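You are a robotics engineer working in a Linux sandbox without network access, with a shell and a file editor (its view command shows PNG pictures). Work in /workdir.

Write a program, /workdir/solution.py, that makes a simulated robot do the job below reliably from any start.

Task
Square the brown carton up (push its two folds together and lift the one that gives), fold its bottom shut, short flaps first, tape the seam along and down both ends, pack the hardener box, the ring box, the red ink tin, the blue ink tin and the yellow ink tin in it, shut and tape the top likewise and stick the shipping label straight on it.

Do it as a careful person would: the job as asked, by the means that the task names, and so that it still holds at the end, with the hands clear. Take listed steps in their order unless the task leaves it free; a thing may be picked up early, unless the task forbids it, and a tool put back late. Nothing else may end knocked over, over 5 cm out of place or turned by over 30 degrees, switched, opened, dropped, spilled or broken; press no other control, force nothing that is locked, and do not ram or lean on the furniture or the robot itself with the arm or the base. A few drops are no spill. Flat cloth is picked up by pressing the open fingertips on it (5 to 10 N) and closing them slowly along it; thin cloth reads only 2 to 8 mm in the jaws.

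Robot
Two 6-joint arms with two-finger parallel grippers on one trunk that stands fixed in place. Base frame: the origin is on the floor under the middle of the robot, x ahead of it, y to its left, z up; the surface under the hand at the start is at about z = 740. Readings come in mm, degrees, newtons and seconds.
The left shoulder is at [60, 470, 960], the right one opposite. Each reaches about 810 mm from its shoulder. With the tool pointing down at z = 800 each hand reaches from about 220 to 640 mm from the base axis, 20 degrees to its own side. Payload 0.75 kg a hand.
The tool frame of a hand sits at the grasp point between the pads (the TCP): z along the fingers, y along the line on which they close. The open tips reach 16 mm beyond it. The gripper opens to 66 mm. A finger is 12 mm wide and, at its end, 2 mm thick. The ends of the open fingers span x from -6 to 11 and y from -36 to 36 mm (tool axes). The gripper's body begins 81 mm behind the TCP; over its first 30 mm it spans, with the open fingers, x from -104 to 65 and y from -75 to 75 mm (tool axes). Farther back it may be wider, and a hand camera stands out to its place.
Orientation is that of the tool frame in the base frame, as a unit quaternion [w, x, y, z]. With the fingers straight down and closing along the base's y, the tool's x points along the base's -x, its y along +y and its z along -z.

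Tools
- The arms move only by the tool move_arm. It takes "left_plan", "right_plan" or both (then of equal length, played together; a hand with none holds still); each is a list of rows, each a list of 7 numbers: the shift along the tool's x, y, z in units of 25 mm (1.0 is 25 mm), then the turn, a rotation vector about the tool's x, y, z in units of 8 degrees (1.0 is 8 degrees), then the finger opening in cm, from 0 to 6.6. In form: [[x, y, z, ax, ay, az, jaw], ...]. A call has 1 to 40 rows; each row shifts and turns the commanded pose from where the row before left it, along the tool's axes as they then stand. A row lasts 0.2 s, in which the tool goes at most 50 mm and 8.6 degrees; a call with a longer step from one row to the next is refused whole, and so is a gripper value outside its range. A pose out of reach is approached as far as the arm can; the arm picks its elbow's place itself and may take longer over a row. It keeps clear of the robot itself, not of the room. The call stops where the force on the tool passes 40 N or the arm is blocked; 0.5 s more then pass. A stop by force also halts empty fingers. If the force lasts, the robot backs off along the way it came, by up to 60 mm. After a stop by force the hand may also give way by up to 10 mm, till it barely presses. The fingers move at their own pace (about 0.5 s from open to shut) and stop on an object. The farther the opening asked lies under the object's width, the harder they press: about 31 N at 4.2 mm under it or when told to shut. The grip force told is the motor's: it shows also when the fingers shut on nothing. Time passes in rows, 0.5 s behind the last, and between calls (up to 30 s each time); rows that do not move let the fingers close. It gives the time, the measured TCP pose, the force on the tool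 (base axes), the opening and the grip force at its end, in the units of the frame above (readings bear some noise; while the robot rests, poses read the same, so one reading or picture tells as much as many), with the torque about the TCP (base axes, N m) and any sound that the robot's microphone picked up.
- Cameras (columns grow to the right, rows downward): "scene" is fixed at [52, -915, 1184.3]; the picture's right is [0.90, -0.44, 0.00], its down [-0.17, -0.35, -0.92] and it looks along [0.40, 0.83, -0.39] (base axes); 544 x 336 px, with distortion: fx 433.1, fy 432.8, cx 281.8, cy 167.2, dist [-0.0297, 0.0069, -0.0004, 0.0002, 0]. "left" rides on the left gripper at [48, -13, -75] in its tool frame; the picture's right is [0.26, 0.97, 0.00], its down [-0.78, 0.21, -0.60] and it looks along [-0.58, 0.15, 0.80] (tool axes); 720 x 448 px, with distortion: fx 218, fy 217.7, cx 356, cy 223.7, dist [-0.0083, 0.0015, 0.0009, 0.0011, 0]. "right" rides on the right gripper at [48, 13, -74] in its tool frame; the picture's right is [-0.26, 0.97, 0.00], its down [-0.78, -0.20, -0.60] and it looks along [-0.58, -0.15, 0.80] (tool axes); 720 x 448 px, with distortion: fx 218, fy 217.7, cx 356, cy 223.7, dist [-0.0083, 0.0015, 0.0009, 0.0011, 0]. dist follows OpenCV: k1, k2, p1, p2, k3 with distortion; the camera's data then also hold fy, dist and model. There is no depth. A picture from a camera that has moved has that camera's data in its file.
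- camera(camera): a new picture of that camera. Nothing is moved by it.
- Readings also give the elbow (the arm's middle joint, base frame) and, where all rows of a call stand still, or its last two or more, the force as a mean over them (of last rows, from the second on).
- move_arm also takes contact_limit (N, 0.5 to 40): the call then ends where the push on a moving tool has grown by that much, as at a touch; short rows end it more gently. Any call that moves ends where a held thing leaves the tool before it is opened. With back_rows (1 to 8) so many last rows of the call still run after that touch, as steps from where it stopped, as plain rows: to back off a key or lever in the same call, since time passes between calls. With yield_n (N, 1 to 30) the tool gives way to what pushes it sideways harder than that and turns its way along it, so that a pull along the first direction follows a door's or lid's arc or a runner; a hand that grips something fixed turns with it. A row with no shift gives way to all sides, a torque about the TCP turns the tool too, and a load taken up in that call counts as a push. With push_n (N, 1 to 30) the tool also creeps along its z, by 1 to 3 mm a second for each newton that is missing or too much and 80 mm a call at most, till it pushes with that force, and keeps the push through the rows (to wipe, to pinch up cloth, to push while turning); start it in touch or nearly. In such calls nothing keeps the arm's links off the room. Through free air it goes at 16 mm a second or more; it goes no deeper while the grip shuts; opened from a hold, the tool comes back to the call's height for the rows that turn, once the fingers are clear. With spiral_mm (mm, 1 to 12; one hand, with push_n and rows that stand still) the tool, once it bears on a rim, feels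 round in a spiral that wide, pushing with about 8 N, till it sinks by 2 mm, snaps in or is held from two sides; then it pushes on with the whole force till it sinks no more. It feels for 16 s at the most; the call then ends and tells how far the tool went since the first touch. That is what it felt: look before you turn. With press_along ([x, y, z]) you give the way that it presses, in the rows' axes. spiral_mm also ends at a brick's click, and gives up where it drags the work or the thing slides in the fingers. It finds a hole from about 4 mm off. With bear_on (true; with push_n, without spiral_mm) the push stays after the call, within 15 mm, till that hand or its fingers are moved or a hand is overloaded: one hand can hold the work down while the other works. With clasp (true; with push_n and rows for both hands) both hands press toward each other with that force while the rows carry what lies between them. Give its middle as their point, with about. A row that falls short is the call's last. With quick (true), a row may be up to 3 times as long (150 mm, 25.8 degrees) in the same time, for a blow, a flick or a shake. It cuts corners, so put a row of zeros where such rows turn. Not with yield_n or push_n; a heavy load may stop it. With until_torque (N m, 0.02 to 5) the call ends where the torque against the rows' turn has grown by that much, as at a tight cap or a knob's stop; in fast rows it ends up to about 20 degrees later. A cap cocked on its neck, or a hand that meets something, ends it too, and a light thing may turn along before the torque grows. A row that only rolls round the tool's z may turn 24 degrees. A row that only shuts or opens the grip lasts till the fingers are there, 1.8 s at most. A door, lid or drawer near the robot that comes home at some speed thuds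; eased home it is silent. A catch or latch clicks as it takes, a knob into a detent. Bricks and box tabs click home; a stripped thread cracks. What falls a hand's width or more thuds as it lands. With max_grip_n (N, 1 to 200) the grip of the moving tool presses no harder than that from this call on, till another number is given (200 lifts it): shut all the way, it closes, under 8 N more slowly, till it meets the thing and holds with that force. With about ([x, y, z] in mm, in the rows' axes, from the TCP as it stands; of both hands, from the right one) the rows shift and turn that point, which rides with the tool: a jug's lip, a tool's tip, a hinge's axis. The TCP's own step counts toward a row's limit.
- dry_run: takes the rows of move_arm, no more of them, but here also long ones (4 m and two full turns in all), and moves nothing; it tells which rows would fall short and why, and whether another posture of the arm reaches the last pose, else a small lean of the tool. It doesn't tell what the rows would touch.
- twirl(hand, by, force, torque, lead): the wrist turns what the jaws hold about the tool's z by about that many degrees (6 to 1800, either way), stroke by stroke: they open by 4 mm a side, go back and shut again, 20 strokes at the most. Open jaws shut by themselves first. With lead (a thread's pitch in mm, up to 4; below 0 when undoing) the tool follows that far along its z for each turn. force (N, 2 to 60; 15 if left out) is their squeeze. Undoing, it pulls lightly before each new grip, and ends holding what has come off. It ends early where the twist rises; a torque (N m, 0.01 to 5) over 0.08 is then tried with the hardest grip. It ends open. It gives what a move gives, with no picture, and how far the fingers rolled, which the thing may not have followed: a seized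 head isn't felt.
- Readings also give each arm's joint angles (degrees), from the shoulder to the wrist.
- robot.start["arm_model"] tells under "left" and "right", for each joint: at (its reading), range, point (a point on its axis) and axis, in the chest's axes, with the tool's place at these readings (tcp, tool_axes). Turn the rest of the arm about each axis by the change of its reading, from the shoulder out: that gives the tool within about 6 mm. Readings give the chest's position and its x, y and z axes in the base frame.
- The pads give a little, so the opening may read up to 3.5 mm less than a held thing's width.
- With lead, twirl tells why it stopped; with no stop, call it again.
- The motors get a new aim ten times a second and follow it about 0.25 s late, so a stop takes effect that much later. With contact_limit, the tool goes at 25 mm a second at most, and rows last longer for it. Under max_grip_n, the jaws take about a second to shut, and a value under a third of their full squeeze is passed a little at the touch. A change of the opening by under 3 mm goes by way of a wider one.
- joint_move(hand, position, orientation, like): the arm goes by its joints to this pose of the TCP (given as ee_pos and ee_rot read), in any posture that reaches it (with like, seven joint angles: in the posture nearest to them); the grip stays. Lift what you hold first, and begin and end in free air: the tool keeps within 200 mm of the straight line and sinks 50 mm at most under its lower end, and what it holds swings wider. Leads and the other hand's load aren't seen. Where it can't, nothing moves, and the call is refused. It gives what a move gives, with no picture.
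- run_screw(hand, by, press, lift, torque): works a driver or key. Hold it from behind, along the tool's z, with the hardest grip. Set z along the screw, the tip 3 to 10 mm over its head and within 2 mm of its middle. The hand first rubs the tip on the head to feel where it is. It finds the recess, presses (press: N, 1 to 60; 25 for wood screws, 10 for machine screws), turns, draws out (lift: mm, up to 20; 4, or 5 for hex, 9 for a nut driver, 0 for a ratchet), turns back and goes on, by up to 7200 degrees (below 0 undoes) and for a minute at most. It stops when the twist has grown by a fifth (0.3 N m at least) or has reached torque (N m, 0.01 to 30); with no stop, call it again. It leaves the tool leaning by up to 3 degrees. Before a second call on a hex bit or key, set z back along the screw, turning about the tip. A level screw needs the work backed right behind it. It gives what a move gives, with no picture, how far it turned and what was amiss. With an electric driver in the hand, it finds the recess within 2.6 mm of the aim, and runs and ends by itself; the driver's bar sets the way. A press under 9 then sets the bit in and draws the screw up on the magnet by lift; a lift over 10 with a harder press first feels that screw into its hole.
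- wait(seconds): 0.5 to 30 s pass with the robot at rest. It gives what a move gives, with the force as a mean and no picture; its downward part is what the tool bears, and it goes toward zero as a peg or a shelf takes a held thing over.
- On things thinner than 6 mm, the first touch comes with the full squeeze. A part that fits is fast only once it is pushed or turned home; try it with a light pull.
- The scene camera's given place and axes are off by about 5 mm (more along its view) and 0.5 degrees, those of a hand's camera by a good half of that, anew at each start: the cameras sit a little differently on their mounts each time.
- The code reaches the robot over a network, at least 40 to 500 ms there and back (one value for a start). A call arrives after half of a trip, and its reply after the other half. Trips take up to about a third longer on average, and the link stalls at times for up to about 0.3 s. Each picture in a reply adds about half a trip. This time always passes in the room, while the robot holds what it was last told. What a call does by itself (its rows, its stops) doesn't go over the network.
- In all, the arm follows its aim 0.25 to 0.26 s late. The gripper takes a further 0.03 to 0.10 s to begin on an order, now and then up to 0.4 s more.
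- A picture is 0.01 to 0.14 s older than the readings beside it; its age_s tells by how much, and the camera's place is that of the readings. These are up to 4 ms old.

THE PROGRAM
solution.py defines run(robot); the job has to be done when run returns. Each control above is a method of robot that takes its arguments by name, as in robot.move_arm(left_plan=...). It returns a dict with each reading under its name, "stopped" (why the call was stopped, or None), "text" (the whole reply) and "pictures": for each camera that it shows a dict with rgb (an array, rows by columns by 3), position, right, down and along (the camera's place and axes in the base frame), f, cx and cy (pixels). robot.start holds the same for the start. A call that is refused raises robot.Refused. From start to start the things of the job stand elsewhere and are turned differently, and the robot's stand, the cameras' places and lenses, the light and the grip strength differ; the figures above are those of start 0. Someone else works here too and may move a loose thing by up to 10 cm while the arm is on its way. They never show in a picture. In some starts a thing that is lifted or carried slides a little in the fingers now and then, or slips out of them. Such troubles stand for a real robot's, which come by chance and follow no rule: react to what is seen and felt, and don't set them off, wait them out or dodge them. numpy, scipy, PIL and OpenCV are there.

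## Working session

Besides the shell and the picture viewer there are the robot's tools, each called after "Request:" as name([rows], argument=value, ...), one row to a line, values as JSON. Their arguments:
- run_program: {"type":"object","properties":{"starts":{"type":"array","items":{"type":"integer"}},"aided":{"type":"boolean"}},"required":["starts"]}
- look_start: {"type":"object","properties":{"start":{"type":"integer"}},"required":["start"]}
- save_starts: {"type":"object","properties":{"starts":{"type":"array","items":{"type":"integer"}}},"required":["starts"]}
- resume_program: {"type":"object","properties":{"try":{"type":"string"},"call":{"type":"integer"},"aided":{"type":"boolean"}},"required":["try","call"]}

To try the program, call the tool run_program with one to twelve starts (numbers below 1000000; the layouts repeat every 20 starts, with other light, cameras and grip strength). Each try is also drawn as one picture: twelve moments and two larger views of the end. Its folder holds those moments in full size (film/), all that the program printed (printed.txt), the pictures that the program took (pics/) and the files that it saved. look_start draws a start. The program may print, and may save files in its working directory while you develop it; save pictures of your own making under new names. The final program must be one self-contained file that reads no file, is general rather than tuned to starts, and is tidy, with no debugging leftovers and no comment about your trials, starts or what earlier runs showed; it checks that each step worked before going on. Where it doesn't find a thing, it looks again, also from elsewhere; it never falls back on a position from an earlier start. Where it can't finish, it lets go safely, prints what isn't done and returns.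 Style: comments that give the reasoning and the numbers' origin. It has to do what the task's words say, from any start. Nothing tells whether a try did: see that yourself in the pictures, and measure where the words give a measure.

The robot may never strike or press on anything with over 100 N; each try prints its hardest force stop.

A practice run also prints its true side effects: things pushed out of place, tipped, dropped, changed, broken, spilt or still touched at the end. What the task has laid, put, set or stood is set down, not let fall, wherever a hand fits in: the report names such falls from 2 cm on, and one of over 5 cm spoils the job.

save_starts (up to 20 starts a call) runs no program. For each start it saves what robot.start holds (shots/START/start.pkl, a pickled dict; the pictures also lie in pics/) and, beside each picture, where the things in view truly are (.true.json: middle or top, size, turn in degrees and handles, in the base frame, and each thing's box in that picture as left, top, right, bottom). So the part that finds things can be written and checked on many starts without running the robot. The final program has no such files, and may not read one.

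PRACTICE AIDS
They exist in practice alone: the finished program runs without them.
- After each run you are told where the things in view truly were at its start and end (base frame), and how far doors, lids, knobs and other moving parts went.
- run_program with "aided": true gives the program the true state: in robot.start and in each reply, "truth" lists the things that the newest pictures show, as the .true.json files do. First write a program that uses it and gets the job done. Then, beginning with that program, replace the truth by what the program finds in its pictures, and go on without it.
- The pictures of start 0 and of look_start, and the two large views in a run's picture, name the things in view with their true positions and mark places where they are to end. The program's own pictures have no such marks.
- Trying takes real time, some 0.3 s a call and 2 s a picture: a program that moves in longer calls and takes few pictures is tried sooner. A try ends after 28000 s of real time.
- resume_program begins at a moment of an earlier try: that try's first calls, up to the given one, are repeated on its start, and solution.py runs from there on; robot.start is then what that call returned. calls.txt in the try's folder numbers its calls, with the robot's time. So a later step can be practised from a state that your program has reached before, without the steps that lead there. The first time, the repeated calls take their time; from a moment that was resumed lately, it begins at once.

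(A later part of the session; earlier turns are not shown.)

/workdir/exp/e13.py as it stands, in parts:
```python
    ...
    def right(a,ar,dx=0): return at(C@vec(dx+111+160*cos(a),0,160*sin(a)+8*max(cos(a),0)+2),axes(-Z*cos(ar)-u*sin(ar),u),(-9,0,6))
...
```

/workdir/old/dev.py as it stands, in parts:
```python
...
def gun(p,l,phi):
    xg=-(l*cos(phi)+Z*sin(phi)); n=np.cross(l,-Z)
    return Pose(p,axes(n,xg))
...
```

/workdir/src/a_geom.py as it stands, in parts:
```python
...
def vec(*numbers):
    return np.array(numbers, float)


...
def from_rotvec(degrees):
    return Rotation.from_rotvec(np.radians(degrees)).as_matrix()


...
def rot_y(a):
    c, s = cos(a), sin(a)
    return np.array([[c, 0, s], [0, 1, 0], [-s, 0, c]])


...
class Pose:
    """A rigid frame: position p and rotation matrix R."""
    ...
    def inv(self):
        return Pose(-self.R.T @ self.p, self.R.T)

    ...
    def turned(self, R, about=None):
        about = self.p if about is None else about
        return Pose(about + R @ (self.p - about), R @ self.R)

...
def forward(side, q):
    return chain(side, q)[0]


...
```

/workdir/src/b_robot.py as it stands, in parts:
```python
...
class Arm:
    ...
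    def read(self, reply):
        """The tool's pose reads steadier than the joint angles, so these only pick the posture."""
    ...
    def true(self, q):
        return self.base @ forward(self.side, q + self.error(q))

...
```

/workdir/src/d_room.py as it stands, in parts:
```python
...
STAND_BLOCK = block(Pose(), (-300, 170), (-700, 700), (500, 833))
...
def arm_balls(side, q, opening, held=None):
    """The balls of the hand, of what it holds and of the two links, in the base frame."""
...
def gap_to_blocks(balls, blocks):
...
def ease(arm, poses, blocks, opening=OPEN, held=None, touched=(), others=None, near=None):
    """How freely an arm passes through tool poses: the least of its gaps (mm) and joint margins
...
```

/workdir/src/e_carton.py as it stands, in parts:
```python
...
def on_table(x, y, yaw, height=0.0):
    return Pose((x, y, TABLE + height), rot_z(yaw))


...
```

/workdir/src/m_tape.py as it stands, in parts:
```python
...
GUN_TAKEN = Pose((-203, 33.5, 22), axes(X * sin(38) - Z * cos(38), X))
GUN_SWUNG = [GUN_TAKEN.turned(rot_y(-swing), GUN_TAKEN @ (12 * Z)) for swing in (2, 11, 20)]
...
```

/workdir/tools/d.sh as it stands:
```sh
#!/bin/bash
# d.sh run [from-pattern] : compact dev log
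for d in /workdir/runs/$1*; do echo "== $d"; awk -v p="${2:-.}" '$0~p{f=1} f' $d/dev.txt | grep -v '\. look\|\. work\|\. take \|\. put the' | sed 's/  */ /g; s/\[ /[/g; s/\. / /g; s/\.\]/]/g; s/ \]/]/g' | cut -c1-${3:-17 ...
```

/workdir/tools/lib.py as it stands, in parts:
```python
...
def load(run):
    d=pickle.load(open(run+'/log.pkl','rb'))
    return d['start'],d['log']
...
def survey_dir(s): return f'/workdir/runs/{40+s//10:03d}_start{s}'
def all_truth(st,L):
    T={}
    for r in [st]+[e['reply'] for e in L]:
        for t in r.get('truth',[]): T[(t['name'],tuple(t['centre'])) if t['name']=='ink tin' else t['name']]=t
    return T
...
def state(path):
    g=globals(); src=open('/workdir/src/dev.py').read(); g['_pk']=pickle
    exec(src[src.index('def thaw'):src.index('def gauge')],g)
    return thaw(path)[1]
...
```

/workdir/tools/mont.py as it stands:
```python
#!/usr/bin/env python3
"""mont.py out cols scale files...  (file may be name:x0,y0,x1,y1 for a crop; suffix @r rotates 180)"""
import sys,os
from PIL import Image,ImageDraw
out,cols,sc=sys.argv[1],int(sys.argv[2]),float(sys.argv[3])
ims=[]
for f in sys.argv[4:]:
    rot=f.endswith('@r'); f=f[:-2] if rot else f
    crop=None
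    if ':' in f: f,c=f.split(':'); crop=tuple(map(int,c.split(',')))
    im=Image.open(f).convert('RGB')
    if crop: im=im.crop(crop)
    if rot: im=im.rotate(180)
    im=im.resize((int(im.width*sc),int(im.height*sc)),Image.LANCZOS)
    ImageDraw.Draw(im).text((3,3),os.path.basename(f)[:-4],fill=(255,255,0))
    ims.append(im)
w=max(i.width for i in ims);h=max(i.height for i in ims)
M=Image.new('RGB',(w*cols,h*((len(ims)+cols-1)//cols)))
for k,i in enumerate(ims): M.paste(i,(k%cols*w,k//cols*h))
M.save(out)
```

```bash
cd /workdir; cat src/n_pack.py src/o_label.py
```

```text
# ----------------------------------------------------------------------------------------------
# Packing
# ----------------------------------------------------------------------------------------------

FLARE = -56     # bent out so far, the long flaps let the hand's cameras in
FLOOR = BOARD / 2 - SHORT_HINGE
# As they are creased, the top short flaps sweep both ends of the carton: they pass a tin within
# 50 mm of the middle and the ring box within 68. So the items go into the middle, the hardener box
# on two of the tins. In the order of Bench.items: x, y, height, the tilt that the edges of the
# bottom flaps give them, and how far off along y they come down, to keep off their neighbours.
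SLOTS = [(37, -33, 0, -8, 0), (-25, -50, -1, 5, 8), (-24, 3, -1, 5, 12), (24, 48, -1, -6, 0), (-13, -12, 38, 5, 0)]


def slot_pose(slot, mirror):
    """In the carton's frame: the item's pose, and the way to where it comes down."""
    x, y, height, tilt, off = slot
    return Pose((mirror[0] * x, mirror[1] * y, FLOOR + height), rot_y(mirror[0] * tilt)), mirror[1] * off * Y


def over_rim(slot):
    """How far above its slot an item is clear of the flaps."""
    return LONG_HINGE + FLAP + 20 - FLOOR - slot[2]


def ways_in(bench, carton, item, slot, mirror, grasps=None):
    """Ways to lower an item into a slot: room, the grasp, the item's pose there, joint angles above."""
    arm, options, rim = bench.rig.left, [], carton.rim
    blocks, opening = [*bench.blocks(bench.carton, *bench.items), *rim], item.size[1] + RELEASE
    contents = [block(carton.pose @ other.pose, *extents) for other in bench.packed for extents in other.body]
    hand, (place, sideways) = hand_balls("left", opening), slot_pose(slot, mirror)
    for grasp in grasps or [item_grasp(item, lean, 0) for lean in range(2, 39, 6)]:
        for turn in range(0, 360, 15) if item in bench.tins else (90, 270):
            pose = place @ Pose(R=rot_z(turn))
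            way = [carton.pose @ pose.moved(off) @ grasp for off in (sideways + over_rim(slot) * Z, sideways + 7 * Z, 0)]
            balls = np.column_stack([way[-1] @ hand[:, :3], hand[:, 3]])
            if gap_to_blocks(balls, rim) > -5:
                room, q = ease(arm, way, blocks, opening)
                # A finger may graze a neighbour, which gives way.
                room = min(room, 14, gap_to_blocks(balls, contents) + 8)
                options.append((room - np.abs(q - arm.q).max() / 200, grasp, pose, q))
    return options


def packing_plan(bench, carton):
    """The room to pack, and which way round the slots are best laid."""
    return roomiest((min(roomiest(ways_in(bench, carton, item, slot, mirror))[0] for item, slot in zip(bench.items, SLOTS)), mirror)
                    for mirror in product((1, -1), repeat=2))


def turn_upright(bench):
    """Turn the carton over on to its taped bottom, at a place where the left hand can pack it."""
    if not bench.carton.lower[0]:
        bench.carton = Carton(bench.carton.pose @ Pose(R=rot_y(180)), lower=(90,) * 4)
    carton, options, places = bench.carton, [], []
    next_place = taping_place(bench, carton)
    for place in product(range(300, 425, 20), range(-70, 40, 15), (-10, -20, -30)):
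        flared = carton.but(upper=(0, 0, FLARE, FLARE)).at(*place)
        # Farther than 565 mm from its shoulder, the hand cannot lean as it must.
        too_far = max(np.linalg.norm(place[:2] - SHOULDER["left"][:2]) - 565, 0)
        room = min(footing(bench, flared) - 5, pinch_plan(bench, [flared, carton.at(*next_place)])[0], 10 - too_far / 4)
        options.append((room - np.linalg.norm(place - vec(340, -10, -20)) / 40, place))
    for room, place in sorted(options, reverse=True)[:6]:
        upright = carton.at(*place)
        places.append((min(room, long_flap_plan(bench, upright, FLARE)[0],
                           packing_plan(bench, upright.but(upper=(0, 0, -25, -25)))[0]), place))
    for _ in range(4):
        plans, (start, tilt) = [], tilt_of(bench.carton, Y)
        for (room, place), tilt in product(places, (180, -180) if abs(tilt) > 170 else [tilt]):
            plan = turn_plan(bench, turning(carton, start, tilt, Y, place), FLANK_OF,
                             range(-60, 61, 15), [(-33, 33), (-20, 33), (-33, 20), (-10, 25), (20, 33)])
            plans.append((min(room, plan[0]) + (room + plan[0]) / 10, *plan[1:]))
        if turn_over(bench, Y, *best(plans, "turn the carton upright", -5)):
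            return
    raise Trouble("the carton could not be turned upright")


def flare(bench):
    for _ in range(3):
        if max(bench.carton.upper[2:]) > -16:
            bend_long_flaps(bench, FLARE)


def pack_item(bench, item, slot, mirror):
    """False if it has to be taken up again. Once packed, its pose is kept in the carton's frame."""
    rig, arm = bench.rig, bench.rig.left
    options = ways_in(bench, bench.carton, item, slot, mirror)
    pick(bench, item, {round(lean_of(option[1])) for option in options if option[0] > roomiest(options)[0] - 3})
    for _ in range(4):
        grasp = bench.item_grasp
        room, *way = roomiest(ways_in(bench, bench.carton, item, slot, mirror, [grasp]))
        note("way in", (room, lean_of(grasp), way and way[1].yaw))
        if room < -4:
            break
        _, pose, q = way
        travel(rig, bench.blocks(), left=q - arm.error(q))
        if lost(bench):
            return False
        views = [rig.look(camera) for camera in rig.mounts]
        sight_held(bench, views[0])
        slid = max(np.linalg.norm(bench.item_grasp.p - grasp.p), abs(lean_of(bench.item_grasp) - lean_of(grasp)))
        if bench.carton_stayed(views) and slid < 6:
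            frame = bench.carton.pose
            if set_down(bench, frame @ pose, over_rim(slot), frame.R @ slot_pose(slot, mirror)[1]):
                item.pose = pose
                bench.packed.append(item)
                return True
    put_aside(bench)
    return False


def look_inside(bench):
    """From above, the left hand sees best where the carton and its contents are."""
    rig, middle = bench.rig, bench.carton.pose.p
    rig.left.jaw = OPEN
    above = bench.view_from(rig.left, middle, homeward(rig.left, middle), 8, 350)
    carton = bench.sight_standing((0.5, 0.5, 8, 8), [above, rig.look("right")])
    for item in bench.packed:
        blocks = [block(carton.pose @ other.pose, *extents) for other in bench.packed if other is not item for extents in other.body]
        pose, agreement = item.fitted([above], carton.pose @ item.pose, [*blocks, *carton.rim], reaches=(9, 5, 3))
        note(item.name, (agreement, carton.pose.inv() @ pose.p))
        if agreement > 0.5:
            item.pose = carton.pose.inv() @ pose


def pack(bench):
    rig = bench.rig
    # The right hand watches the carton from where it is out of the left one's way.
    rig.right.jaw = OPEN
    travel(rig, bench.blocks(), right=bench.viewpoint(rig.right, bench.carton.pose.p, -100, 45, 450, balls_of(rig.left)))
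    look_inside(bench)
    mirror, = best([packing_plan(bench, bench.carton)], "pack the carton", -4)
    for item, slot in zip(bench.items, SLOTS):
        if item in bench.packed:
            continue
        if not any(pack_item(bench, item, slot, mirror) for _ in range(4)):
            raise Trouble(f"the {item.name} could not be packed")
        look_inside(bench)
        ishow(item)


# ----------------------------------------------------------------------------------------------
# The label. Its frame sits in its middle, x pointing away from the end by which it is held.
# ----------------------------------------------------------------------------------------------

LABEL = slab((-57, 57), (-38, 38), (0, 0))
NIP = vec(-44, 0, 0)                # where the fingertips take it
FREE = 101.0                        # its length beyond them
# Its slope at the fingertips as it is peeled, as its far end lands and as it is let go. The
# lower finger is a wedge of 24 degrees, which must stay off the carton.
PEELING, LANDING, LYING = 30.0, 12.0, 20.0


def label_on_feeder(feeder):
    return feeder.pose @ Pose(75 * Z, rot_z(90))


def label_spot(carton):
    """As the leaflet shows it: lengthwise, between the seam and a long edge."""
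    return carton.pose @ Pose((0, 41, HALF_HEIGHT))


def nip_at(label, slope, shift=0.0):
    """A frame on the label between the fingertips."""
    return label @ Pose(NIP + shift, rot_y(slope))


def hanging(droop=20.5):
    """Points along the held label from the nip on. Its weight bends it like a beam."""
    slopes = droop * (1 - (1 - np.arange(0.1, 1, 0.2)) ** 3)
    steps = np.column_stack([cos(slopes), 0 * slopes, -sin(slopes)]) * FREE / 5
    return np.vstack([np.zeros(3), np.cumsum(steps, axis=0)])


def peeling(feeder):
    """The nip on its way to the label, on it, and once it is peeled off at a steady slope."""
    label, drawn = label_on_feeder(feeder), 160 * vec(1 - cos(PEELING), 0, sin(PEELING))
    return [nip_at(label, PEELING, shift) for shift in (-45 * X, 0, drawn, drawn + 60 * Z)]


def laying(carton, lowest):
    """The nip high over the carton, just over it, as the label's far end lands, and on down."""
    spot, landed = label_spot(carton), FREE * X - rot_y(LANDING) @ hanging()[-1]
    return [nip_at(spot, PEELING, 110 * Z), nip_at(spot, LANDING, landed + 16 * Z), nip_at(spot, LANDING, landed),
            nip_at(spot, LANDING + 3, vec(5.5, 0, 32)), nip_at(spot, LYING, vec(lowest ** 2 / 200, 0, lowest))]


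def label_plan(bench, carton):
    """The room to take the label to a carton, the tool in the nip's frame, how low it can go
    there, and the first joint angles. The hand may come in askew, as long as its pads lie flat."""
    options, blocks = [], [*bench.blocks(bench.carton, bench.feeder), bench.feeder.blocks[0]]
    for roll, swerve in product((1, -1), (0, -20, 20, -40, -60)):
        grip, lowest = touching(np.zeros(3), rot_z(swerve) @ axes(X, roll * Y), (HEEL + TOE) / 2), 14 + swerve ** 2 / 300
        off, on = ([nip @ grip for nip in nips] for nips in (peeling(bench.feeder), laying(carton, lowest)))
        poses = [*off, *(off[-1].toward(on[0], part) for part in (1 / 3, 2 / 3)), *on]
        room, q = ease(bench.rig.left, poses, blocks, 0)
        room = min(room + 8, ease(bench.rig.left, poses[:2], carton.blocks, 26, near=q)[0])
        options.append((min(room, 15) - abs(swerve) / 8, grip, lowest, q))
    return roomiest(options)


def dab(spot, x, height, R):
    return spot @ touching(vec(x, 0, height), R, HEEL)


def sight_label(rig, grip):
    """The tool in the nip's frame as the other cameras show it, or None if the hand is empty."""
    views = [rig.look("right"), rig.look("scene")]

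    def seen(numbers):
        return Pose((*numbers[:2], 0), rot_z(numbers[2])) @ grip

    def parts(numbers):
        line, nip = hanging(numbers[3]), rig.left.pose @ seen(numbers).inv()
        return [(views, "light", [nip @ [p + y * Y for p in line[k:k + 2] for y in (-38, 38)] for k in range(5)])]

    numbers, agreement = fit(parts, [0, 0, 0, 20.5], [3, 5, 4, 2], reaches=(15, 9, 5, 3))
    note("label in hand", (agreement, numbers[:3], numbers[3]))
    return seen(numbers) if agreement > 0.25 else None


def peel_label(bench, grip, q):
    """False if the feeder was no longer in its place."""
    rig, arm, feeder = bench.rig, bench.rig.left, bench.feeder
    rig.grip(arm, 26)
    watch = bench.viewpoint(rig.right, label_on_feeder(feeder).p, -110, 50, 400, balls_of(arm, q))
    travel(rig, bench.blocks(), left=q - arm.error(q), right=watch)
    if not bench.stayed(feeder, [rig.look(camera) for camera in rig.mounts]):
        return False
    _, on, off, up = (nip @ grip for nip in peeling(feeder))
    rig.settle(arm)
    rig.move(left=on, step=8)
    rig.settle(arm, within=1)
    rig.grip(arm, 0, max_grip_n=15)
    rig.stay(arm, 3)
    rig.move(left=off, step=4)
    rig.move(left=up, step=15)
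    return True


def lay_label(bench, grip, lowest):
    """The left hand lands the label's far end, the right one pins it and presses it on from there.
    False if the left hand turns out to be empty."""
    rig, left, right = bench.rig, bench.rig.left, bench.rig.right
    rig.grip(right, 44)
    rig.move(left=laying(bench.carton, lowest)[0] @ grip, step=15)
    left.held = np.column_stack([grip.inv() @ hanging()[[2, 4]], (40, 40)])
    bench.carton_stayed()
    spot, nips, options = label_spot(bench.carton), laying(bench.carton, lowest), []
    others = np.vstack([arm_balls("left", inverse("left", nip @ grip, left.q), 0) for nip in nips[::4]])
    for lean, spin in product((5, 15, 25), (180, 200, 220, 0)):
        R = attitude(lean, spin, spin)
        room, q = ease(right, [dab(spot, 70, 130, R), dab(spot, 52, 0, R)], bench.blocks(bench.carton), 44, others=others)
        options.append((min(room, 15) - lean / 10 - spin % 180 / 10, R, q))
    R, q = best(options, "press the label on", -6)
    travel(rig, bench.blocks(), left=left.joints_for(nips[0] @ grip, left.q), right=q - right.error(q))
    rig.move(left=nips[1] @ grip, step=10)
    left.held, grip = None, sight_label(rig, grip)
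    if grip is None:
        return False
    rig.move(left=nips[1] @ grip, step=4)
    rig.settle(left, within=1)
    rig.move(left=[nip @ grip for nip in nips[2:]], step=3)
    rig.move(right=dab(spot, 40, 15, R), step=15)
    rig.settle(right)
    rig.move(right=[dab(spot, 40, 2, R), Press(dab(spot, 40, 0, R), -6 * Z)], step=4)
    # The lower finger is drawn backward off the glue.
    left.jaw, let_go, back = 10, left.goal.moved(4 * Z), -spot.R[:, 0]
    rig.move(left=[let_go] * 3)
    rig.move(left=let_go.moved(30 * back), step=3)
    rig.move(left=let_go.moved(70 * back + 130 * Y + 80 * Z), step=20)
    rig.move(right=[goal for x in np.linspace(50, -50, 9) for goal in
                    (dab(spot, x + 6, 14, R), dab(spot, x, 6, R), *[Press(dab(spot, x, 0, R), -6 * Z)] * 2, dab(spot, x, 3, R))], step=8)
    rig.move(right=dab(spot, -20, 130, R), step=20)
    return True


def stick_label(bench):
    rig = bench.rig
    for _ in range(4):
        if label_plan(bench, bench.carton)[0] < -3:
            move_carton(bench, taping_place(bench, bench.carton))
        grip, lowest, q = best([label_plan(bench, bench.carton)], "take the label", -8)
        if peel_label(bench, grip, q) and lay_label(bench, grip, lowest):
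            break
    else:
        raise Trouble("the label could not be peeled off")
    spot = label_spot(bench.carton)
    pose, agreement = Thing("label", [("light", [LABEL])], [], (0, 180)).fitted(bench.views_round(spot.p, lean=30), spot)
    note("label", (agreement, (spot.inv() @ pose).p, (spot.inv() @ pose).yaw))
    if agreement < 0.4 or abs((spot.inv() @ pose).yaw) > 5:
        raise Trouble("the label does not lie straight on the carton")
```

```bash
cd /workdir; tools/d.sh 065_start26 'CHECKPOINT long2' 200 | head -40; ls runs/065_start26/ | grep -E 'c5[2-9]' | tr '\n' ' '; ls runs/065_start26/film; cat tools/lib.py | head -80
```

```text
== /workdir/runs/065_start26
[517 1013s] CHECKPOINT long2 wall=816
[520 1022s]  tape gun 0.63 [0.2 0.1 0]
[529 1036s]  gun in hand 0.82 [-204.9 32.1 23] 47.38 [145.5 36.6 143.4] [2.7 -2.6 1]
[530 1045s] stopped: stopped in row 32 (right hand): the held thing left the tool; the commanded pose is now the measured one
[530 1045s] TROUBLE line done tape_end tape_seam travel follow <run_path>.Trouble: an arm was stopped on its way (stopped in row 32 (right hand): the held thing left the tool; the commanded pose is no
[542 1072s]  tape gun 0.00 [0 0 0]
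[548 1090s] TROUBLE line done tape_end take_gun stayed find <run_path>.Trouble: the tape gun was not found
[553 1103s]  tape gun 0.00 [0 0 0]
[559 1121s] TROUBLE line done tape_end take_gun stayed find <run_path>.Trouble: the tape gun was not found
c520_scene.png c529_right.png c535_right.png c537_right.png c539_right.png c541_right.png c542_scene.png c544_right.png c546_right.png c548_right.png c552_right.png c553_scene.png c555_right.png c557_right.png c559_right.png 00_0s.png
01_72s.png
02_121s.png
03_217s.png
04_346s.png
05_451s.png
06_530s.png
07_658s.png
08_815s.png
09_978s.png
10_1022s.png
11_1125s.png
import pickle,sys,glob,json,os
for _f in sorted(glob.glob('/workdir/src/[a-y]_*.py')): exec(compile(open(_f).read(),_f,'exec'))
np.set_printoptions(precision=1,suppress=True,linewidth=200)
def load(run):
    d=pickle.load(open(run+'/log.pkl','rb'))
    return d['start'],d['log']
def pic(run,e):
    (c,p),=e['reply']['pictures'].items()
    return c,dict(p,rgb=cv2.imread(run+'/'+p['file'])[:,:,::-1])
def aims(st,L):
    """yield (entry, {side:(q,q_aim)}) for the move calls of a whole (not resumed) run"""
    A={s:forward(s,np.delete(st[s+'_joint angles'],2)) for s in SIDES}
    for e in L:
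        if e['call']!='move_arm': continue
        r=e['reply'];o={}
        for s in SIDES:
            q=np.delete(r[s+'_joint angles'],2)
            for row in e['kw'].get(s+'_plan',[]): A[s]=A[s]@Pose(vec(*row[:3])*25,from_rotvec(vec(*row[3:6])*8))
            if r['stopped']: A[s]=forward(s,q)
            o[s]=(q,inverse(s,A[s],q))
        yield e,o
def survey_dir(s): return f'/workdir/runs/{40+s//10:03d}_start{s}'
def all_truth(st,L):
    T={}
    for r in [st]+[e['reply'] for e in L]:
        for t in r.get('truth',[]): T[(t['name'],tuple(t['centre'])) if t['name']=='ink tin' else t['name']]=t
    return T
class _Still:
    def __init__(self,st): self.start=st
def views_of(run,rig=None,want=None):
    st,L=load(run); rig=rig or Rig(_Still(st)); out=[]
    for a in rig.arms.values(): a.read(st)
    for e in L:
        if e['call']=='camera':
            if want is None or e['n'] in want:
                c,p=pic(run,e); v=View(rig,c,p); v.n=e['n']; v.truth=e['reply'].get('truth'); out.append(v)
        elif 'left_joint angles' in e['reply']:
            for a in rig.arms.values(): a.read(e['reply']); a.jaw=a.width
    return rig,out,all_truth(st,L)
def grid(ims,cols):
    h=max(i.shape[0] for i in ims); w=max(i.shape[1] for i in ims); M=np.zeros((h*-(-len(ims)//cols),w*cols,3),np.uint8)
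    for k,i in enumerate(ims): M[k//cols*h:k//cols*h+i.shape[0],k%cols*w:k%cols*w+i.shape[1]]=i if i.ndim==3 else i[...,None]
    return M
def show(ims,cols,sc=1,name='/workdir/tmp/m.png'):
    cv2.imwrite(name,cv2.resize(grid(ims,cols),None,fx=sc,fy=sc,interpolation=cv2.INTER_AREA)[:,:,::-1])
def calibrated(s):
    rig,V,T=views_of(survey_dir(s)); d=pickle.load(open(f'/workdir/tmp/cal{s}.pkl','rb')); rig.white=d['white']
    for k,a in rig.arms.items(): a.offsets,a.sag,b=d['cal'][k]; a.base=Pose(*b)
    for k,m in d['mounts'].items(): rig.mounts[k]=Pose(*m)
    for v in V: v.place()
    return rig,V,T,d['flat']
def drawn(v,parts,blocks=(),reach=4,crop=None,z=2):
    im=cv2.resize(v.rgb,None,fx=z,fy=z,interpolation=cv2.INTER_CUBIC); allp=[]
    for paint,solids in parts:
        o=Outline(v,solids,paint,reach,blocks); at=v.project(o.points(np.vstack(solids)))
        for a,e,op,f in zip(at,o.edge,o.open,o.found):
            if op: cv2.circle(im,tuple(np.int32(np.round((a+.5)*z-.5))),1,(0,255,0) if f and np.linalg.norm(a-e)<2 else (255,0,255),-1); allp.append(a)
    if crop:
        c=np.mean(allp,0) if allp else vec(360,224); x=int(np.clip(c[0]-crop/2,0,v.width-crop)*z); y=int(np.clip(c[1]-crop/2,0,v.height-crop)*z)
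        im=im[y:y+int(crop*z),x:x+int(crop*z)]
    return im
def state(path):
    g=globals(); src=open('/workdir/src/dev.py').read(); g['_pk']=pickle
    exec(src[src.index('def thaw'):src.index('def gauge')],g)
    return thaw(path)[1]
def seen(ck,run,want):
    D=state(ck); rig,V,T=views_of('/workdir/runs/'+run,D['rig'],want); return D,D['bench'],V
def unrolled(v,c):
    s,y=np.meshgrid(np.arange(-215,215.),np.arange(83,-84.,-1)); over=np.maximum(np.abs(s)-HALF_LENGTH,0)
    P=c.pose@np.stack([np.clip(s,-HALF_LENGTH,HALF_LENGTH),y,HALF_HEIGHT-over],-1); N=np.where(over[...,None]>0,np.sign(s)[...,None]*X,Z)@c.pose.R.T
    im=sample(v.rgb,v.project(P))*(((v.pose.p-P)*N).sum(-1)>0)[...,None]; im=np.uint8(255*(im/255)**0.7)
    im[83,::4]=im[59,::8]=im[107,::8]=255
    for k in (-164,-114,114,164): im[::4,215+k]=255
    return im
```

```bash
cd /workdir; R=runs/065_start26; python3 tools/mont.py tmp/m.png 3 0.7 $R/c520_scene.png $R/c542_scene.png $R/c535_right.png $R/c537_right.png $R/c539_right.png $R/c544_right.png; python3 - <<'E'
exec(open('/workdir/tools/lib.py').read())
st,L=load('/workdir/runs/065_start26')
for e in L:
    if 519<=e['n']<=542:
        r=e['reply']; g=[t for t in r.get('truth',[]) if 'gun' in t['name']]
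        print(e['n'],e['call'],r.get('time'),r.get('right_ee_pos'),r.get('right_width'),r.get('heard'),g if r['pictures'] else '')
E
```

```text
519 camera None None None None [{'name': 'red tape gun', 'centre': [455.0, -560.0, 769.0], 'size': [307.0, 125.0, 58.0], 'yaw': 11.0, 'tilt': 0, 'foot_top_z': [740.0, 798.0], 'handles': [[367.0, -596.0, 769.0]]}]
520 camera None None None None [{'name': 'red tape gun', 'centre': [455.0, -560.0, 769.0], 'size': [307.0, 125.0, 58.0], 'yaw': 11.0, 'tilt': 0, 'foot_top_z': [740.0, 798.0], 'handles': [[367.0, -596.0, 769.0]]}]
521 move_arm 1024.7 [393.9, -598.9, 792.9] 49.7 None 
522 move_arm 1026.0 [395.0, -599.1, 796.3] 49.7 None 
523 move_arm 1027.5 [394.2, -597.5, 797.2] 49.7 None 
524 move_arm 1029.0 [394.0, -596.7, 759.9] 49.7 None 
525 move_arm 1030.3 [391.9, -597.6, 760.6] 49.7 None 
526 move_arm 1032.2 [390.9, -597.2, 760.9] 21.8 None 
527 move_arm 1035.2 [394.3, -602.9, 845.3] 21.8 None 
528 move_arm 1036.5 [396.5, -603.6, 888.3] 21.8 None 
529 camera None None None None [{'name': 'red tape gun', 'centre': [460.0, -569.0, 882.0], 'size': [307.0, 125.0, 58.0], 'yaw': 10.0, 'tilt': 12, 'foot_top_z': [821.0, 944.0], 'handles': [[373.0, -602.0, 902.0]]}]
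530 move_arm 1045.2 [579.6, -415.5, 1000.2] 0.0 None 
531 move_arm 1046.3 [578.6, -416.7, 998.7] 0.0 None 
532 move_arm 1047.4 [578.7, -419.1, 998.2] 0.0 None 
533 move_arm 1048.6 [577.2, -419.2, 996.2] 65.7 None 
534 move_arm 1051.5 [321.1, -411.4, 1029.9] 65.7 None 
535 camera None None None None [{'name': 'red tape gun', 'centre': [590.0, -393.0, 767.0], 'size': [307.0, 125.0, 58.0], 'yaw': 81.0, 'tilt': 176, 'foot_top_z': [727.0, 808.0], 'handles': [[559.0, -482.0, 761.0]]}]
536 move_arm 1057.3 [442.1, -503.2, 1033.6] 65.7 None 
537 camera None None None None [{'name': 'red tape gun', 'centre': [590.0, -393.0, 767.0], 'size': [307.0, 125.0, 58.0], 'yaw': 81.0, 'tilt': 176, 'foot_top_z': [727.0, 808.0], 'handles': [[559.0, -482.0, 761.0]]}]
538 move_arm 1062.0 [365.0, -237.1, 1028.7] 65.7 None 
539 camera None None None None [{'name': 'red tape gun', 'centre': [590.0, -393.0, 767.0], 'size': [307.0, 125.0, 58.0], 'yaw': 81.0, 'tilt': 176, 'foot_top_z': [727.0, 808.0], 'handles': [[559.0, -482.0, 761.0]]}]
540 move_arm 1071.6 [370.2, -379.9, 855.6] 49.7 None 
541 camera None None None None [{'name': 'red tape gun', 'centre': [590.0, -393.0, 767.0], 'size': [307.0, 125.0, 58.0], 'yaw': 81.0, 'tilt': 176, 'foot_top_z': [727.0, 808.0], 'handles': [[559.0, -482.0, 761.0]]}]
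542 camera None None None None [{'name': 'red tape gun', 'centre': [590.0, -393.0, 767.0], 'size': [307.0, 125.0, 58.0], 'yaw': 81.0, 'tilt': 176, 'foot_top_z': [727.0, 808.0], 'handles': [[559.0, -482.0, 761.0]]}]
```

View /workdir/tmp/m.png

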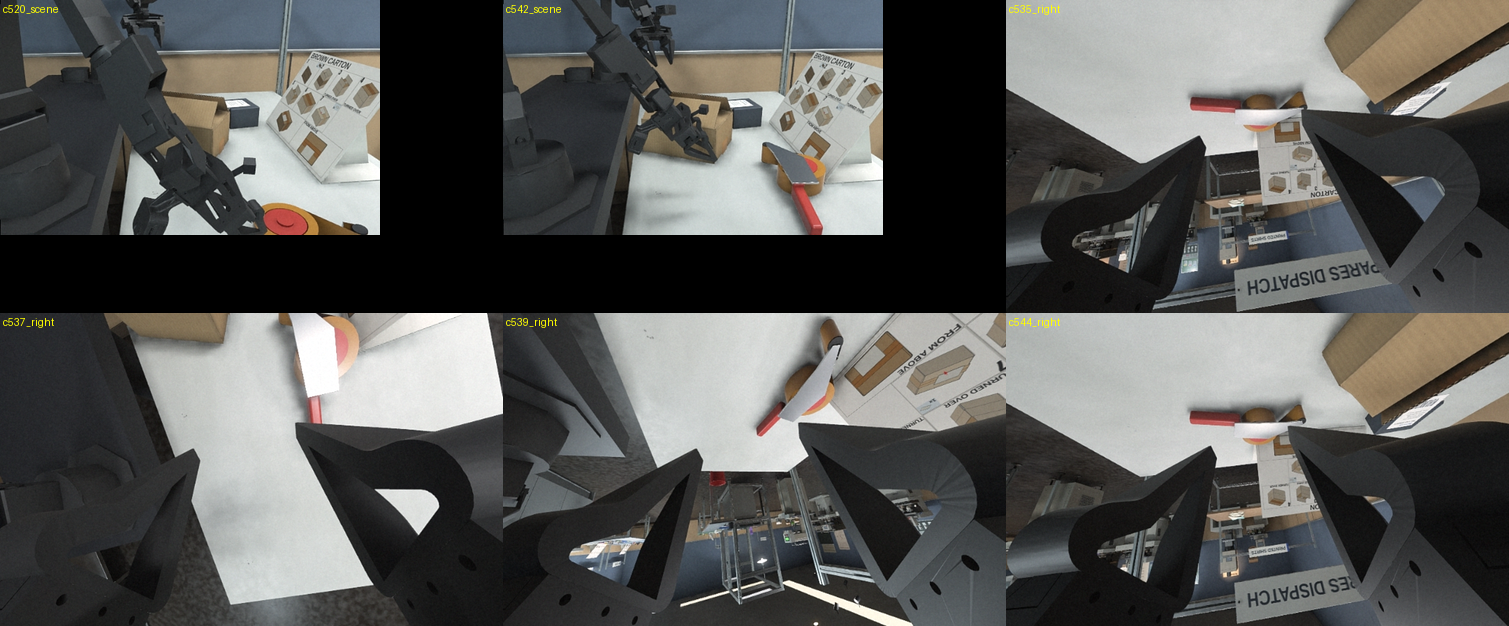

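```bash
cd /workdir; cat tools/routes.py; cat > tools/carry.py <<'E'
exec(open('/workdir/tools/lib.py').read())
for run in sorted(sum([glob.glob(f'/workdir/runs/{a}*') for a in sys.argv[1:]],[])):
    st,L=load(run); print('==',run)
    prev=st
    for e in L:
        r=e['reply']
        if 'right_joint angles' not in r: continue
        if e['call']=='move_arm' and 18<prev['right_width']<28 and 'right_plan' in e['kw'] and e['kw']['right_plan'][0][6]==0:
            P=forward('right',np.delete(prev['right_joint angles'],2)); G=[]; Ps=[]
            for row in e['kw']['right_plan']:
                P=P@Pose(vec(*row[:3])*25,from_rotvec(vec(*row[3:6])*8)); g=P@GUN_SWUNG[1].inv(); G.append(-g.R[2]); Ps.append(P)
            G=np.array(G)
            if np.ptp(G[:,2])>0.3 or r['stopped']:
                k=int(re.search(r'row (\d+)',r['stopped'])[1]) if r['stopped'] else len(G)
                print(e['n'],len(G),'gz max %.2f'%G[:k,2].max(),'g first',G[0].round(2).tolist(),'last',G[k-1].round(2).tolist(),'w',r['right_width'],'STOP' if r['stopped'] else '')
        if e['call']=='joint_move' and 18<prev['right_width']<28 and e['kw']['hand']=='right': print(e['n'],'joint_move',r['right_width'])
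        prev=r
E
python3 tools/carry.py 064 065
```

```text
#!/usr/bin/env python3
"""routes.py : gun routes (there and back) for checkpoints"""
exec(open('/workdir/tools/lib.py').read())
import time
def note(*a): pass
def tell(*a): pass
def probe(b,starts,ends,blocks):
    rig=b.rig; arms=[rig.arms[s] for s in ends]
    for s,q in starts.items(): rig.arms[s].q=rig.arms[s].goal_q=q
    ways=[]
    r0=route
    def spy(*a,**k):
        w=r0(*a,**k); ways.append([a[0],*w]); raise StopIteration
    globals()['route']=spy
    t=time.time()
    try: travel(rig,blocks,**ends)
    except StopIteration: pass
    finally: globals()['route']=r0
    W=np.array(ways[0]); k=list(ends).index('right')
    Q=np.vstack([np.linspace(a,c,30) for a,c in zip(W[:,k],W[1:,k])]); P=[forward('right',q) for q in Q]
    G=[p@b.gun_grip.inv() for p in P]
    print('   n',len(W)-1,'cpu %.1f'%(time.time()-t),'zmax %.0f'%max(p.p[2] for p in P),'len %.0f'%sum(np.linalg.norm(a.p-c.p) for a,c in zip(P,P[1:])),'turn %.0f'%sum(np.linalg.norm(rotvec(a.R.T@c.R)) for a,c in zip(P,P[1:])),'gun up min %.2f'%min(g.R[2,2] for g in G),'q5',Q[:,4].min().round())
    if '-v' in sys.argv:
        for w in W: print('      ',w.round().tolist(),forward('right',w[k]).p.round())
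for d in sorted(glob.glob('/workdir/runs/064*'))+sorted(glob.glob('/workdir/runs/063*')):
  for ck in ('long','long2')[:1]:
    D=state(os.path.basename(d)+f'/ck_{ck}.pkl'); b=D['bench']; rig=b.rig; c=b.carton; R=rig.right; L=rig.left
    b.gun_grip=GUN_SWUNG[2]; R.held=gun_balls(b.gun_grip); R.jaw=0; R.width=22; L.jaw=L.width=66
    home=R.joints_for((b.gun.pose@GUN_TAKEN).moved(120*Z))
    print(os.path.basename(d),ck,c.place,b.gun.place)
    q=taping_room(b,c,b.gun_grip)[1]
    probe(b,dict(right=home),dict(left=across_seam(c,85),right=q),b.blocks(b.gun))
    b.carton=c.but(upper=[90]*4)
    probe(b,dict(right=R.joints_for(gun_at(c,-SIDE_X-60,TOP_Z+55,80)@b.gun_grip,q),left=L.joints_for(beside_seam(c,60))),dict(right=home),b.blocks(b.gun))
== /workdir/runs/064_start21
223 38 gz max 0.07 g first [0.16, 0.08, -0.98] last [0.99, 0.08, -0.14] w 21.8 
266 40 gz max -0.09 g first [0.99, -0.11, -0.09] last [-0.29, 0.06, -0.96] w 21.8 
291 37 gz max 0.07 g first [0.16, 0.08, -0.98] last [1.0, 0.08, -0.06] w 21.8 
337 40 gz max -0.09 g first [0.99, -0.12, -0.09] last [-0.25, 0.06, -0.97] w 21.8 
363 37 gz max 0.08 g first [0.15, 0.08, -0.99] last [1.0, 0.08, -0.06] w 21.8 
407 40 gz max -0.08 g first [0.99, -0.12, -0.08] last [-0.24, 0.06, -0.97] w 21.8 
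435 38 gz max 0.07 g first [0.16, 0.08, -0.98] last [0.99, 0.08, -0.14] w 21.8 
482 40 gz max 0.24 g first [0.98, -0.17, -0.1] last [0.11, 0.56, -0.82] w 21.8 
508 37 gz max 0.06 g first [0.17, 0.08, -0.98] last [0.99, 0.09, -0.06] w 21.8 
555 40 gz max -0.08 g first [0.99, -0.12, -0.08] last [-0.29, 0.05, -0.96] w 21.8 
580 38 gz max 0.07 g first [0.16, 0.08, -0.98] last [0.99, 0.08, -0.12] w 21.8 
625 40 gz max -0.10 g first [0.99, -0.12, -0.1] last [-0.24, 0.05, -0.97] w 21.8 
653 37 gz max 0.06 g first [0.16, 0.08, -0.98] last [0.99, 0.07, -0.09] w 21.8 
702 40 gz max -0.12 g first [0.99, -0.1, -0.12] last [-0.28, 0.05, -0.96] w 21.8 
728 37 gz max 0.07 g first [0.16, 0.09, -0.98] last [0.99, 0.08, -0.1] w 21.8 
775 40 gz max -0.10 g first [0.99, -0.12, -0.1] last [-0.23, 0.05, -0.97] w 21.8 
1025 37 gz max 0.11 g first [0.14, 0.11, -0.98] last [0.99, 0.05, -0.1] w 21.8 
1068 40 gz max 0.23 g first [0.99, -0.13, -0.11] last [0.47, 0.84, -0.27] w 21.8 
1069 17 gz max -0.39 g first [0.44, 0.81, -0.39] last [0.19, 0.04, -0.98] w 21.8 
== /workdir/runs/064_start22
218 37 gz max 0.03 g first [0.13, -0.03, -0.99] last [0.98, 0.18, -0.08] w 21.7 
263 40 gz max -0.12 g first [0.99, -0.02, -0.12] last [-0.33, -0.04, -0.94] w 21.7 
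289 37 gz max 0.03 g first [0.13, -0.03, -0.99] last [0.98, 0.16, -0.06] w 21.7 
335 40 gz max 0.27 g first [0.98, -0.01, -0.17] last [0.4, 0.84, -0.36] w 21.7 
336 18 gz max -0.46 g first [0.37, 0.81, -0.46] last [0.2, -0.08, -0.98] w 21.7 
576 38 gz max 0.06 g first [0.13, -0.01, -0.99] last [0.99, 0.15, -0.07] w 21.7 
621 40 gz max 0.16 g first [0.97, -0.06, -0.24] last [0.05, 0.39, -0.92] w 21.7 
649 38 gz max 0.08 g first [0.11, -0.01, -0.99] last [0.99, 0.14, -0.07] w 21.7 
696 40 gz max 0.16 g first [0.97, -0.07, -0.25] last [0.05, 0.4, -0.91] w 21.7 
== /workdir/runs/064_start23
226 40 gz max -0.06 g first [0.13, 0.01, -0.99] last [0.96, 0.27, -0.06] w 21.8 
273 40 gz max -0.06 g first [1.0, -0.05, -0.07] last [-0.35, 0.89, -0.29] w 21.8 
274 34 gz max -0.05 g first [-0.35, 0.88, -0.3] last [0.2, -0.04, -0.98] w 21.8 
299 40 gz max 0.27 g first [0.14, 0.03, -0.99] last [0.91, 0.4, -0.08] w 21.8 
345 40 gz max 0.44 g first [1.0, -0.04, -0.03] last [-0.37, 0.93, -0.06] w 21.8 
346 19 gz max -0.21 g first [-0.35, 0.91, -0.21] last [0.19, -0.09, -0.98] w 21.8 
590 40 gz max -0.13 g first [0.16, -0.0, -0.99] last [0.85, 0.5, -0.13] w 21.8 
636 40 gz max 0.27 g first [1.0, -0.03, -0.03] last [-0.28, 0.93, -0.25] w 21.8 
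637 18 gz max -0.32 g first [-0.28, 0.91, -0.32] last [0.2, -0.1, -0.98] w 21.8 
664 40 gz max -0.05 g first [0.15, 0.0, -0.99] last [0.99, 0.12, -0.05] w 21.8 
708 40 gz max 0.24 g first [1.0, -0.04, -0.03] last [-0.25, 0.93, -0.28] w 21.8 
709 18 gz max -0.34 g first [-0.26, 0.9, -0.34] last [0.2, -0.1, -0.97] w 0.0 STOP
== /workdir/runs/064_start24
214 37 gz max 0.07 g first [0.14, 0.02, -0.99] last [0.99, 0.14, -0.01] w 21.8 
255 40 gz max 0.12 g first [1.0, -0.08, -0.02] last [-0.93, 0.24, -0.28] w 21.5 
256 22 gz max -0.35 g first [-0.91, 0.2, -0.35] last [0.17, -0.06, -0.98] w 21.8 
513 37 gz max 0.12 g first [0.13, 0.03, -0.99] last [0.99, 0.12, 0.02] w 21.8 
556 39 gz max -0.04 g first [1.0, -0.08, -0.04] last [0.15, 0.01, -0.99] w 21.8 
582 37 gz max 0.13 g first [0.14, 0.04, -0.99] last [0.99, 0.1, 0.01] w 21.8 
626 40 gz max -0.03 g first [1.0, -0.09, -0.03] last [0.16, 0.04, -0.99] w 21.8 
== /workdir/runs/065_start25
256 40 gz max -0.02 g first [0.25, 0.06, -0.97] last [0.97, 0.23, -0.02] w 21.7 
312 40 gz max 0.14 g first [0.98, -0.13, 0.14] last [0.14, 0.79, -0.6] w 21.6 
313 20 gz max -0.64 g first [0.13, 0.76, -0.64] last [0.24, 0.02, -0.97] w 21.6 
343 40 gz max -0.01 g first [0.25, 0.08, -0.97] last [0.97, 0.23, -0.01] w 21.7 
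391 40 gz max 0.13 g first [0.98, -0.15, 0.13] last [0.14, 0.79, -0.6] w 21.8 
392 20 gz max -0.65 g first [0.13, 0.75, -0.65] last [0.25, 0.02, -0.97] w 21.7 
632 40 gz max -0.01 g first [0.25, 0.06, -0.97] last [0.97, 0.22, -0.01] w 21.7 
688 40 gz max 0.10 g first [0.99, -0.14, 0.1] last [-0.14, 0.76, -0.64] w 21.7 
689 33 gz max -0.64 g first [-0.18, 0.75, -0.64] last [0.25, 0.05, -0.97] w 21.7 
717 40 gz max -0.02 g first [0.25, 0.07, -0.97] last [0.98, 0.18, -0.02] w 21.7 
764 40 gz max 0.03 g first [0.99, -0.15, 0.03] last [-0.16, 0.39, -0.9] w 21.8 
== /workdir/runs/065_start26
225 40 gz max 0.04 g first [0.18, 0.07, -0.98] last [0.91, 0.41, 0.04] w 21.8 
281 40 gz max 0.09 g first [0.99, -0.12, 0.08] last [-0.08, 0.82, -0.56] w 21.8 
282 20 gz max -0.63 g first [-0.08, 0.78, -0.63] last [0.18, 0.05, -0.98] w 21.8 
530 40 gz max -0.13 g first [0.18, 0.09, -0.98] last [0.78, 0.62, -0.13] w 0.0 STOP
== /workdir/runs/065_start27
244 40 gz max -0.25 g first [0.16, 0.0, -0.99] last [0.78, 0.57, -0.25] w 21.8 
296 40 gz max 0.21 g first [0.99, -0.14, -0.05] last [0.08, 0.8, -0.6] w 21.8 
297 20 gz max -0.65 g first [0.07, 0.75, -0.65] last [0.17, 0.04, -0.98] w 21.8 
544 40 gz max -0.16 g first [0.16, 0.01, -0.99] last [0.81, 0.56, -0.16] w 21.8 
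589 40 gz max -0.06 g first [0.98, -0.11, -0.17] last [0.83, 0.5, -0.24] w 21.8 
590 28 gz max -0.34 g first [0.79, 0.51, -0.34] last [0.19, 0.01, -0.98] w 21.8 
== /workdir/runs/065_start28
242 40 gz max -0.00 g first [0.19, 0.1, -0.98] last [0.92, 0.39, -0.0] w 21.9 
287 40 gz max 0.22 g first [0.99, -0.14, -0.02] last [0.1, 0.77, -0.62] w 21.9 
288 19 gz max -0.67 g first [0.09, 0.74, -0.67] last [0.2, 0.07, -0.98] w 21.9 
538 40 gz max -0.06 g first [0.2, 0.1, -0.97] last [0.93, 0.37, -0.06] w 21.9 
593 40 gz max -0.07 g first [0.98, -0.17, -0.07] last [0.39, 0.48, -0.79] w 21.9 
623 40 gz max 0.01 g first [0.2, 0.1, -0.98] last [0.94, 0.34, 0.01] w 21.9 
680 40 gz max 0.00 g first [0.99, -0.13, -0.01] last [0.06, 0.76, -0.65] w 21.7 
== /workdir/runs/065_start29
371 40 gz max -0.01 g first [0.18, 0.06, -0.98] last [0.95, 0.32, -0.01] w 21.6 
417 40 gz max 0.35 g first [0.99, -0.14, -0.03] last [0.78, 0.62, -0.04] w 21.6 
418 28 gz max -0.14 g first [0.77, 0.63, -0.14] last [0.19, 0.01, -0.98] w 21.6 
670 40 gz max 0.05 g first [0.18, 0.08, -0.98] last [0.98, 0.2, 0.04] w 21.6 
715 40 gz max -0.02 g first [0.99, -0.16, -0.02] last [0.62, 0.55, -0.56] w 21.6 
716 19 gz max -0.64 g first [0.56, 0.52, -0.64] last [0.17, 0.02, -0.99] w 21.6 
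== /workdir/runs/065_start30
302 40 gz max 0.11 g first [0.17, 0.08, -0.98] last [0.9, 0.43, 0.11] w 21.8 
347 40 gz max 0.44 g first [0.98, -0.19, 0.03] last [0.83, 0.53, 0.18] w 21.8 
348 33 gz max 0.08 g first [0.84, 0.54, 0.08] last [0.25, 0.03, -0.97] w 21.8 
597 40 gz max -0.08 g first [0.23, 0.04, -0.97] last [0.94, 0.32, -0.08] w 21.8 
643 40 gz max -0.09 g first [0.98, -0.16, -0.09] last [0.31, 0.4, -0.86] w 22.1 
```

```bash
cd /workdir; tools/d.sh 065_start30 'CHECKPOINT long ' 260 | head -12; python3 - <<'E'
exec(open('/workdir/tools/lib.py').read())
D=state('065_start30/ck_long.pkl'); b=D['bench']; arm=b.rig.right
print(b.gun.place, b.table.p)
st,L=load('/workdir/runs/065_start30')
for e in L:
    r=e['reply']
    if 'robot\'s body' in r.get('text',''):
        q=np.delete(r['right_joint angles'],2); B=arm_balls('right',q,50); B2=arm_balls('right',q+arm.offsets,50)
        k=np.argmin([gap_to_blocks(B[i:i+1],[STAND_BLOCK]) for i in range(len(B))])
        print(e['n'],round(gap_to_blocks(B,[STAND_BLOCK]),1),round(gap_to_blocks(B2,[STAND_BLOCK]),1),B[k])
for s in range(20):
    T={t['name']:t for t in json.load(open(glob.glob(f'/workdir/shots/{s}/pics/*right.true.json')[0]))} if 0 else all_truth(*load(survey_dir(s)))
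    g=T['red tape gun']; G=on_table(*g['centre'][:2],g['yaw'])@Pose((141.5,-46,0))
    print(s,g['centre'][:2],g['yaw'],[round(ease(arm,[G@GUN_TAKEN.turned(rot_y(38-t),GUN_TAKEN@(12*Z))],[],50)[0]) for t in (38,30,22,14,0)])
E
```

```text
== /workdir/runs/065_start30
[182 306s] CHECKPOINT long wall=254
[185 309s]  tape gun 0.80 [-0.9 -4.9 0]
[186 311s] right hand out of reach, approached as far as the arm can: row 3 (row 3: the arm would meet the robot's body; short by 5.0 mm and 0.0 degrees)
[187 312s] right hand out of reach, approached as far as the arm can: row 1 (row 1: the arm would meet the robot's body; short by 14.0 mm and 1.0 degrees)
[193 316s]  tape gun 0.65 [1.2 -0.6 0]
[194 318s] right hand out of reach, approached as far as the arm can: row 4 (row 4: the arm would meet the robot's body; short by 10.0 mm and 0.0 degrees)
[195 319s] right hand out of reach, approached as far as the arm can: row 1 (row 1: the arm would meet the robot's body; short by 14.0 mm and 1.0 degrees)
[201 324s]  tape gun 0.79 [-0.2 0.8 0]
[202 326s] right hand out of reach, approached as far as the arm can: row 4 (row 4: the arm would meet the robot's body; short by 9.0 mm and 0.0 degrees)
[203 327s] right hand out of reach, approached as far as the arm can: row 1 (row 1: the arm would meet the robot's body; short by 13.0 mm and 1.0 degrees)
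[209 332s]  tape gun 0.77 [0 -0.3 0]
[ 504.5 -595.3   11. ] [159.4 445.2 740. ]
186 -1.4 -0.4 [ 156.3 -635.3  847.6   16. ]
187 -2.1 -1.1 [ 156.2 -635.   846.9   16. ]
194 -4.8 -3.9 [ 152.9 -639.8  844.2   16. ]
195 -5.3 -4.4 [ 152.3 -639.1  843.7   16. ]
202 -6.4 -5.4 [ 153.1 -638.3  842.6   16. ]
203 -6.4 -5.4 [ 153.1 -638.3  842.6   16. ]
210 -13.9 -12.8 [ 151.2 -640.2  835.1   16. ]
211 -13.9 -12.8 [ 151.2 -640.2  835.1   16. ]
218 -8.5 -7.5 [ 153.9 -639.6  840.5   16. ]
219 -8.5 -7.5 [ 153.9 -639.6  840.5   16. ]
228 -6.1 -5.1 [ 153.  -639.3  842.9   16. ]
229 -6.1 -5.1 [ 153.  -639.3  842.9   16. ]
236 -5.1 -4.1 [ 154.7 -640.4  843.9   16. ]
237 -5.6 -4.6 [ 154.1 -639.7  843.4   16. ]
244 -5.2 -4.3 [ 152.5 -638.4  843.8   16. ]
245 -5.2 -4.2 [ 152.3 -638.5  843.8   16. ]
252 -12.8 -11.7 [ 152.7 -641.   836.2   16. ]
253 -13.2 -12.1 [ 152.6 -640.8  835.8   16. ]
260 -6.5 -5.5 [ 154.1 -640.4  842.5   16. ]
261 -6.7 -5.7 [ 153.6 -639.8  842.3   16. ]
270 -4.5 -3.5 [ 154.7 -639.8  844.5   16. ]
271 -4.7 -3.7 [ 154.3 -639.1  844.3   16. ]
278 -3.8 -2.8 [ 152.9 -638.9  845.2   16. ]
279 -3.8 -2.8 [ 152.9 -638.9  845.2   16. ]
286 -8.5 -7.5 [ 153.2 -640.   840.5   16. ]
287 -8.5 -7.5 [ 153.2 -639.9  840.5   16. ]
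294 -11.3 -10.2 [ 152.8 -639.7  837.7   16. ]
297 -41.7 -41.6 [ 144.3 -624.9  792.    16. ]
298 -41.9 -41.8 [ 144.1 -624.3  791.9   16. ]
299 -41.9 -41.8 [ 144.1 -624.3  791.9   16. ]
300 -41.9 -41.8 [ 144.1 -624.3  791.9   16. ]
351 -13.8 -12.7 [ 150.5 -619.   835.2   16. ]
647 -4.1 -3.1 [ 156.5 -639.3  844.9   16. ]
0 [472.0, -602.0] 25.0 [33, 30, 28, 31, 35]
1 [483.0, -459.0] 13.0 [25, 13, 9, 18, 5]
2 [435.0, -466.0] 13.0 [23, 18, 8, 13, 7]
3 [551.0, -550.0] 13.0 [22, 17, 21, 30, 17]
4 [409.0, -526.0] 10.0 [10, 17, 12, 14, 15]
5 [479.0, -566.0] 28.0 [33, 29, 27, 30, 35]
6 [448.0, -564.0] 11.0 [29, 20, 15, 20, 20]
7 [379.0, -623.0] -4.0 [-25, -18, -8, 14, 18]
8 [501.0, -585.0] 12.0 [26, 20, 20, 27, 22]
9 [391.0, -502.0] 24.0 [8, 14, 17, 16, 27]
10 [359.0, -576.0] 10.0 [-40, -33, -16, 3, 27]
11 [527.0, -551.0] 11.0 [23, 16, 18, 27, 15]
12 [509.0, -526.0] 10.0 [23, 14, 14, 23, 11]
13 [411.0, -560.0] 1.0 [8, 15, 10, 13, 10]
14 [459.0, -526.0] 10.0 [28, 17, 12, 18, 13]
15 [393.0, -539.0] 11.0 [-5, 1, 11, 14, 19]
16 [359.0, -576.0] 10.0 [-40, -33, -16, 3, 27]
17 [546.0, -511.0] 23.0 [25, 21, 24, 31, 23]
18 [385.0, -545.0] 33.0 [18, 24, 25, 23, 30]
19 [414.0, -481.0] 19.0 [23, 21, 12, 14, 17]
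```

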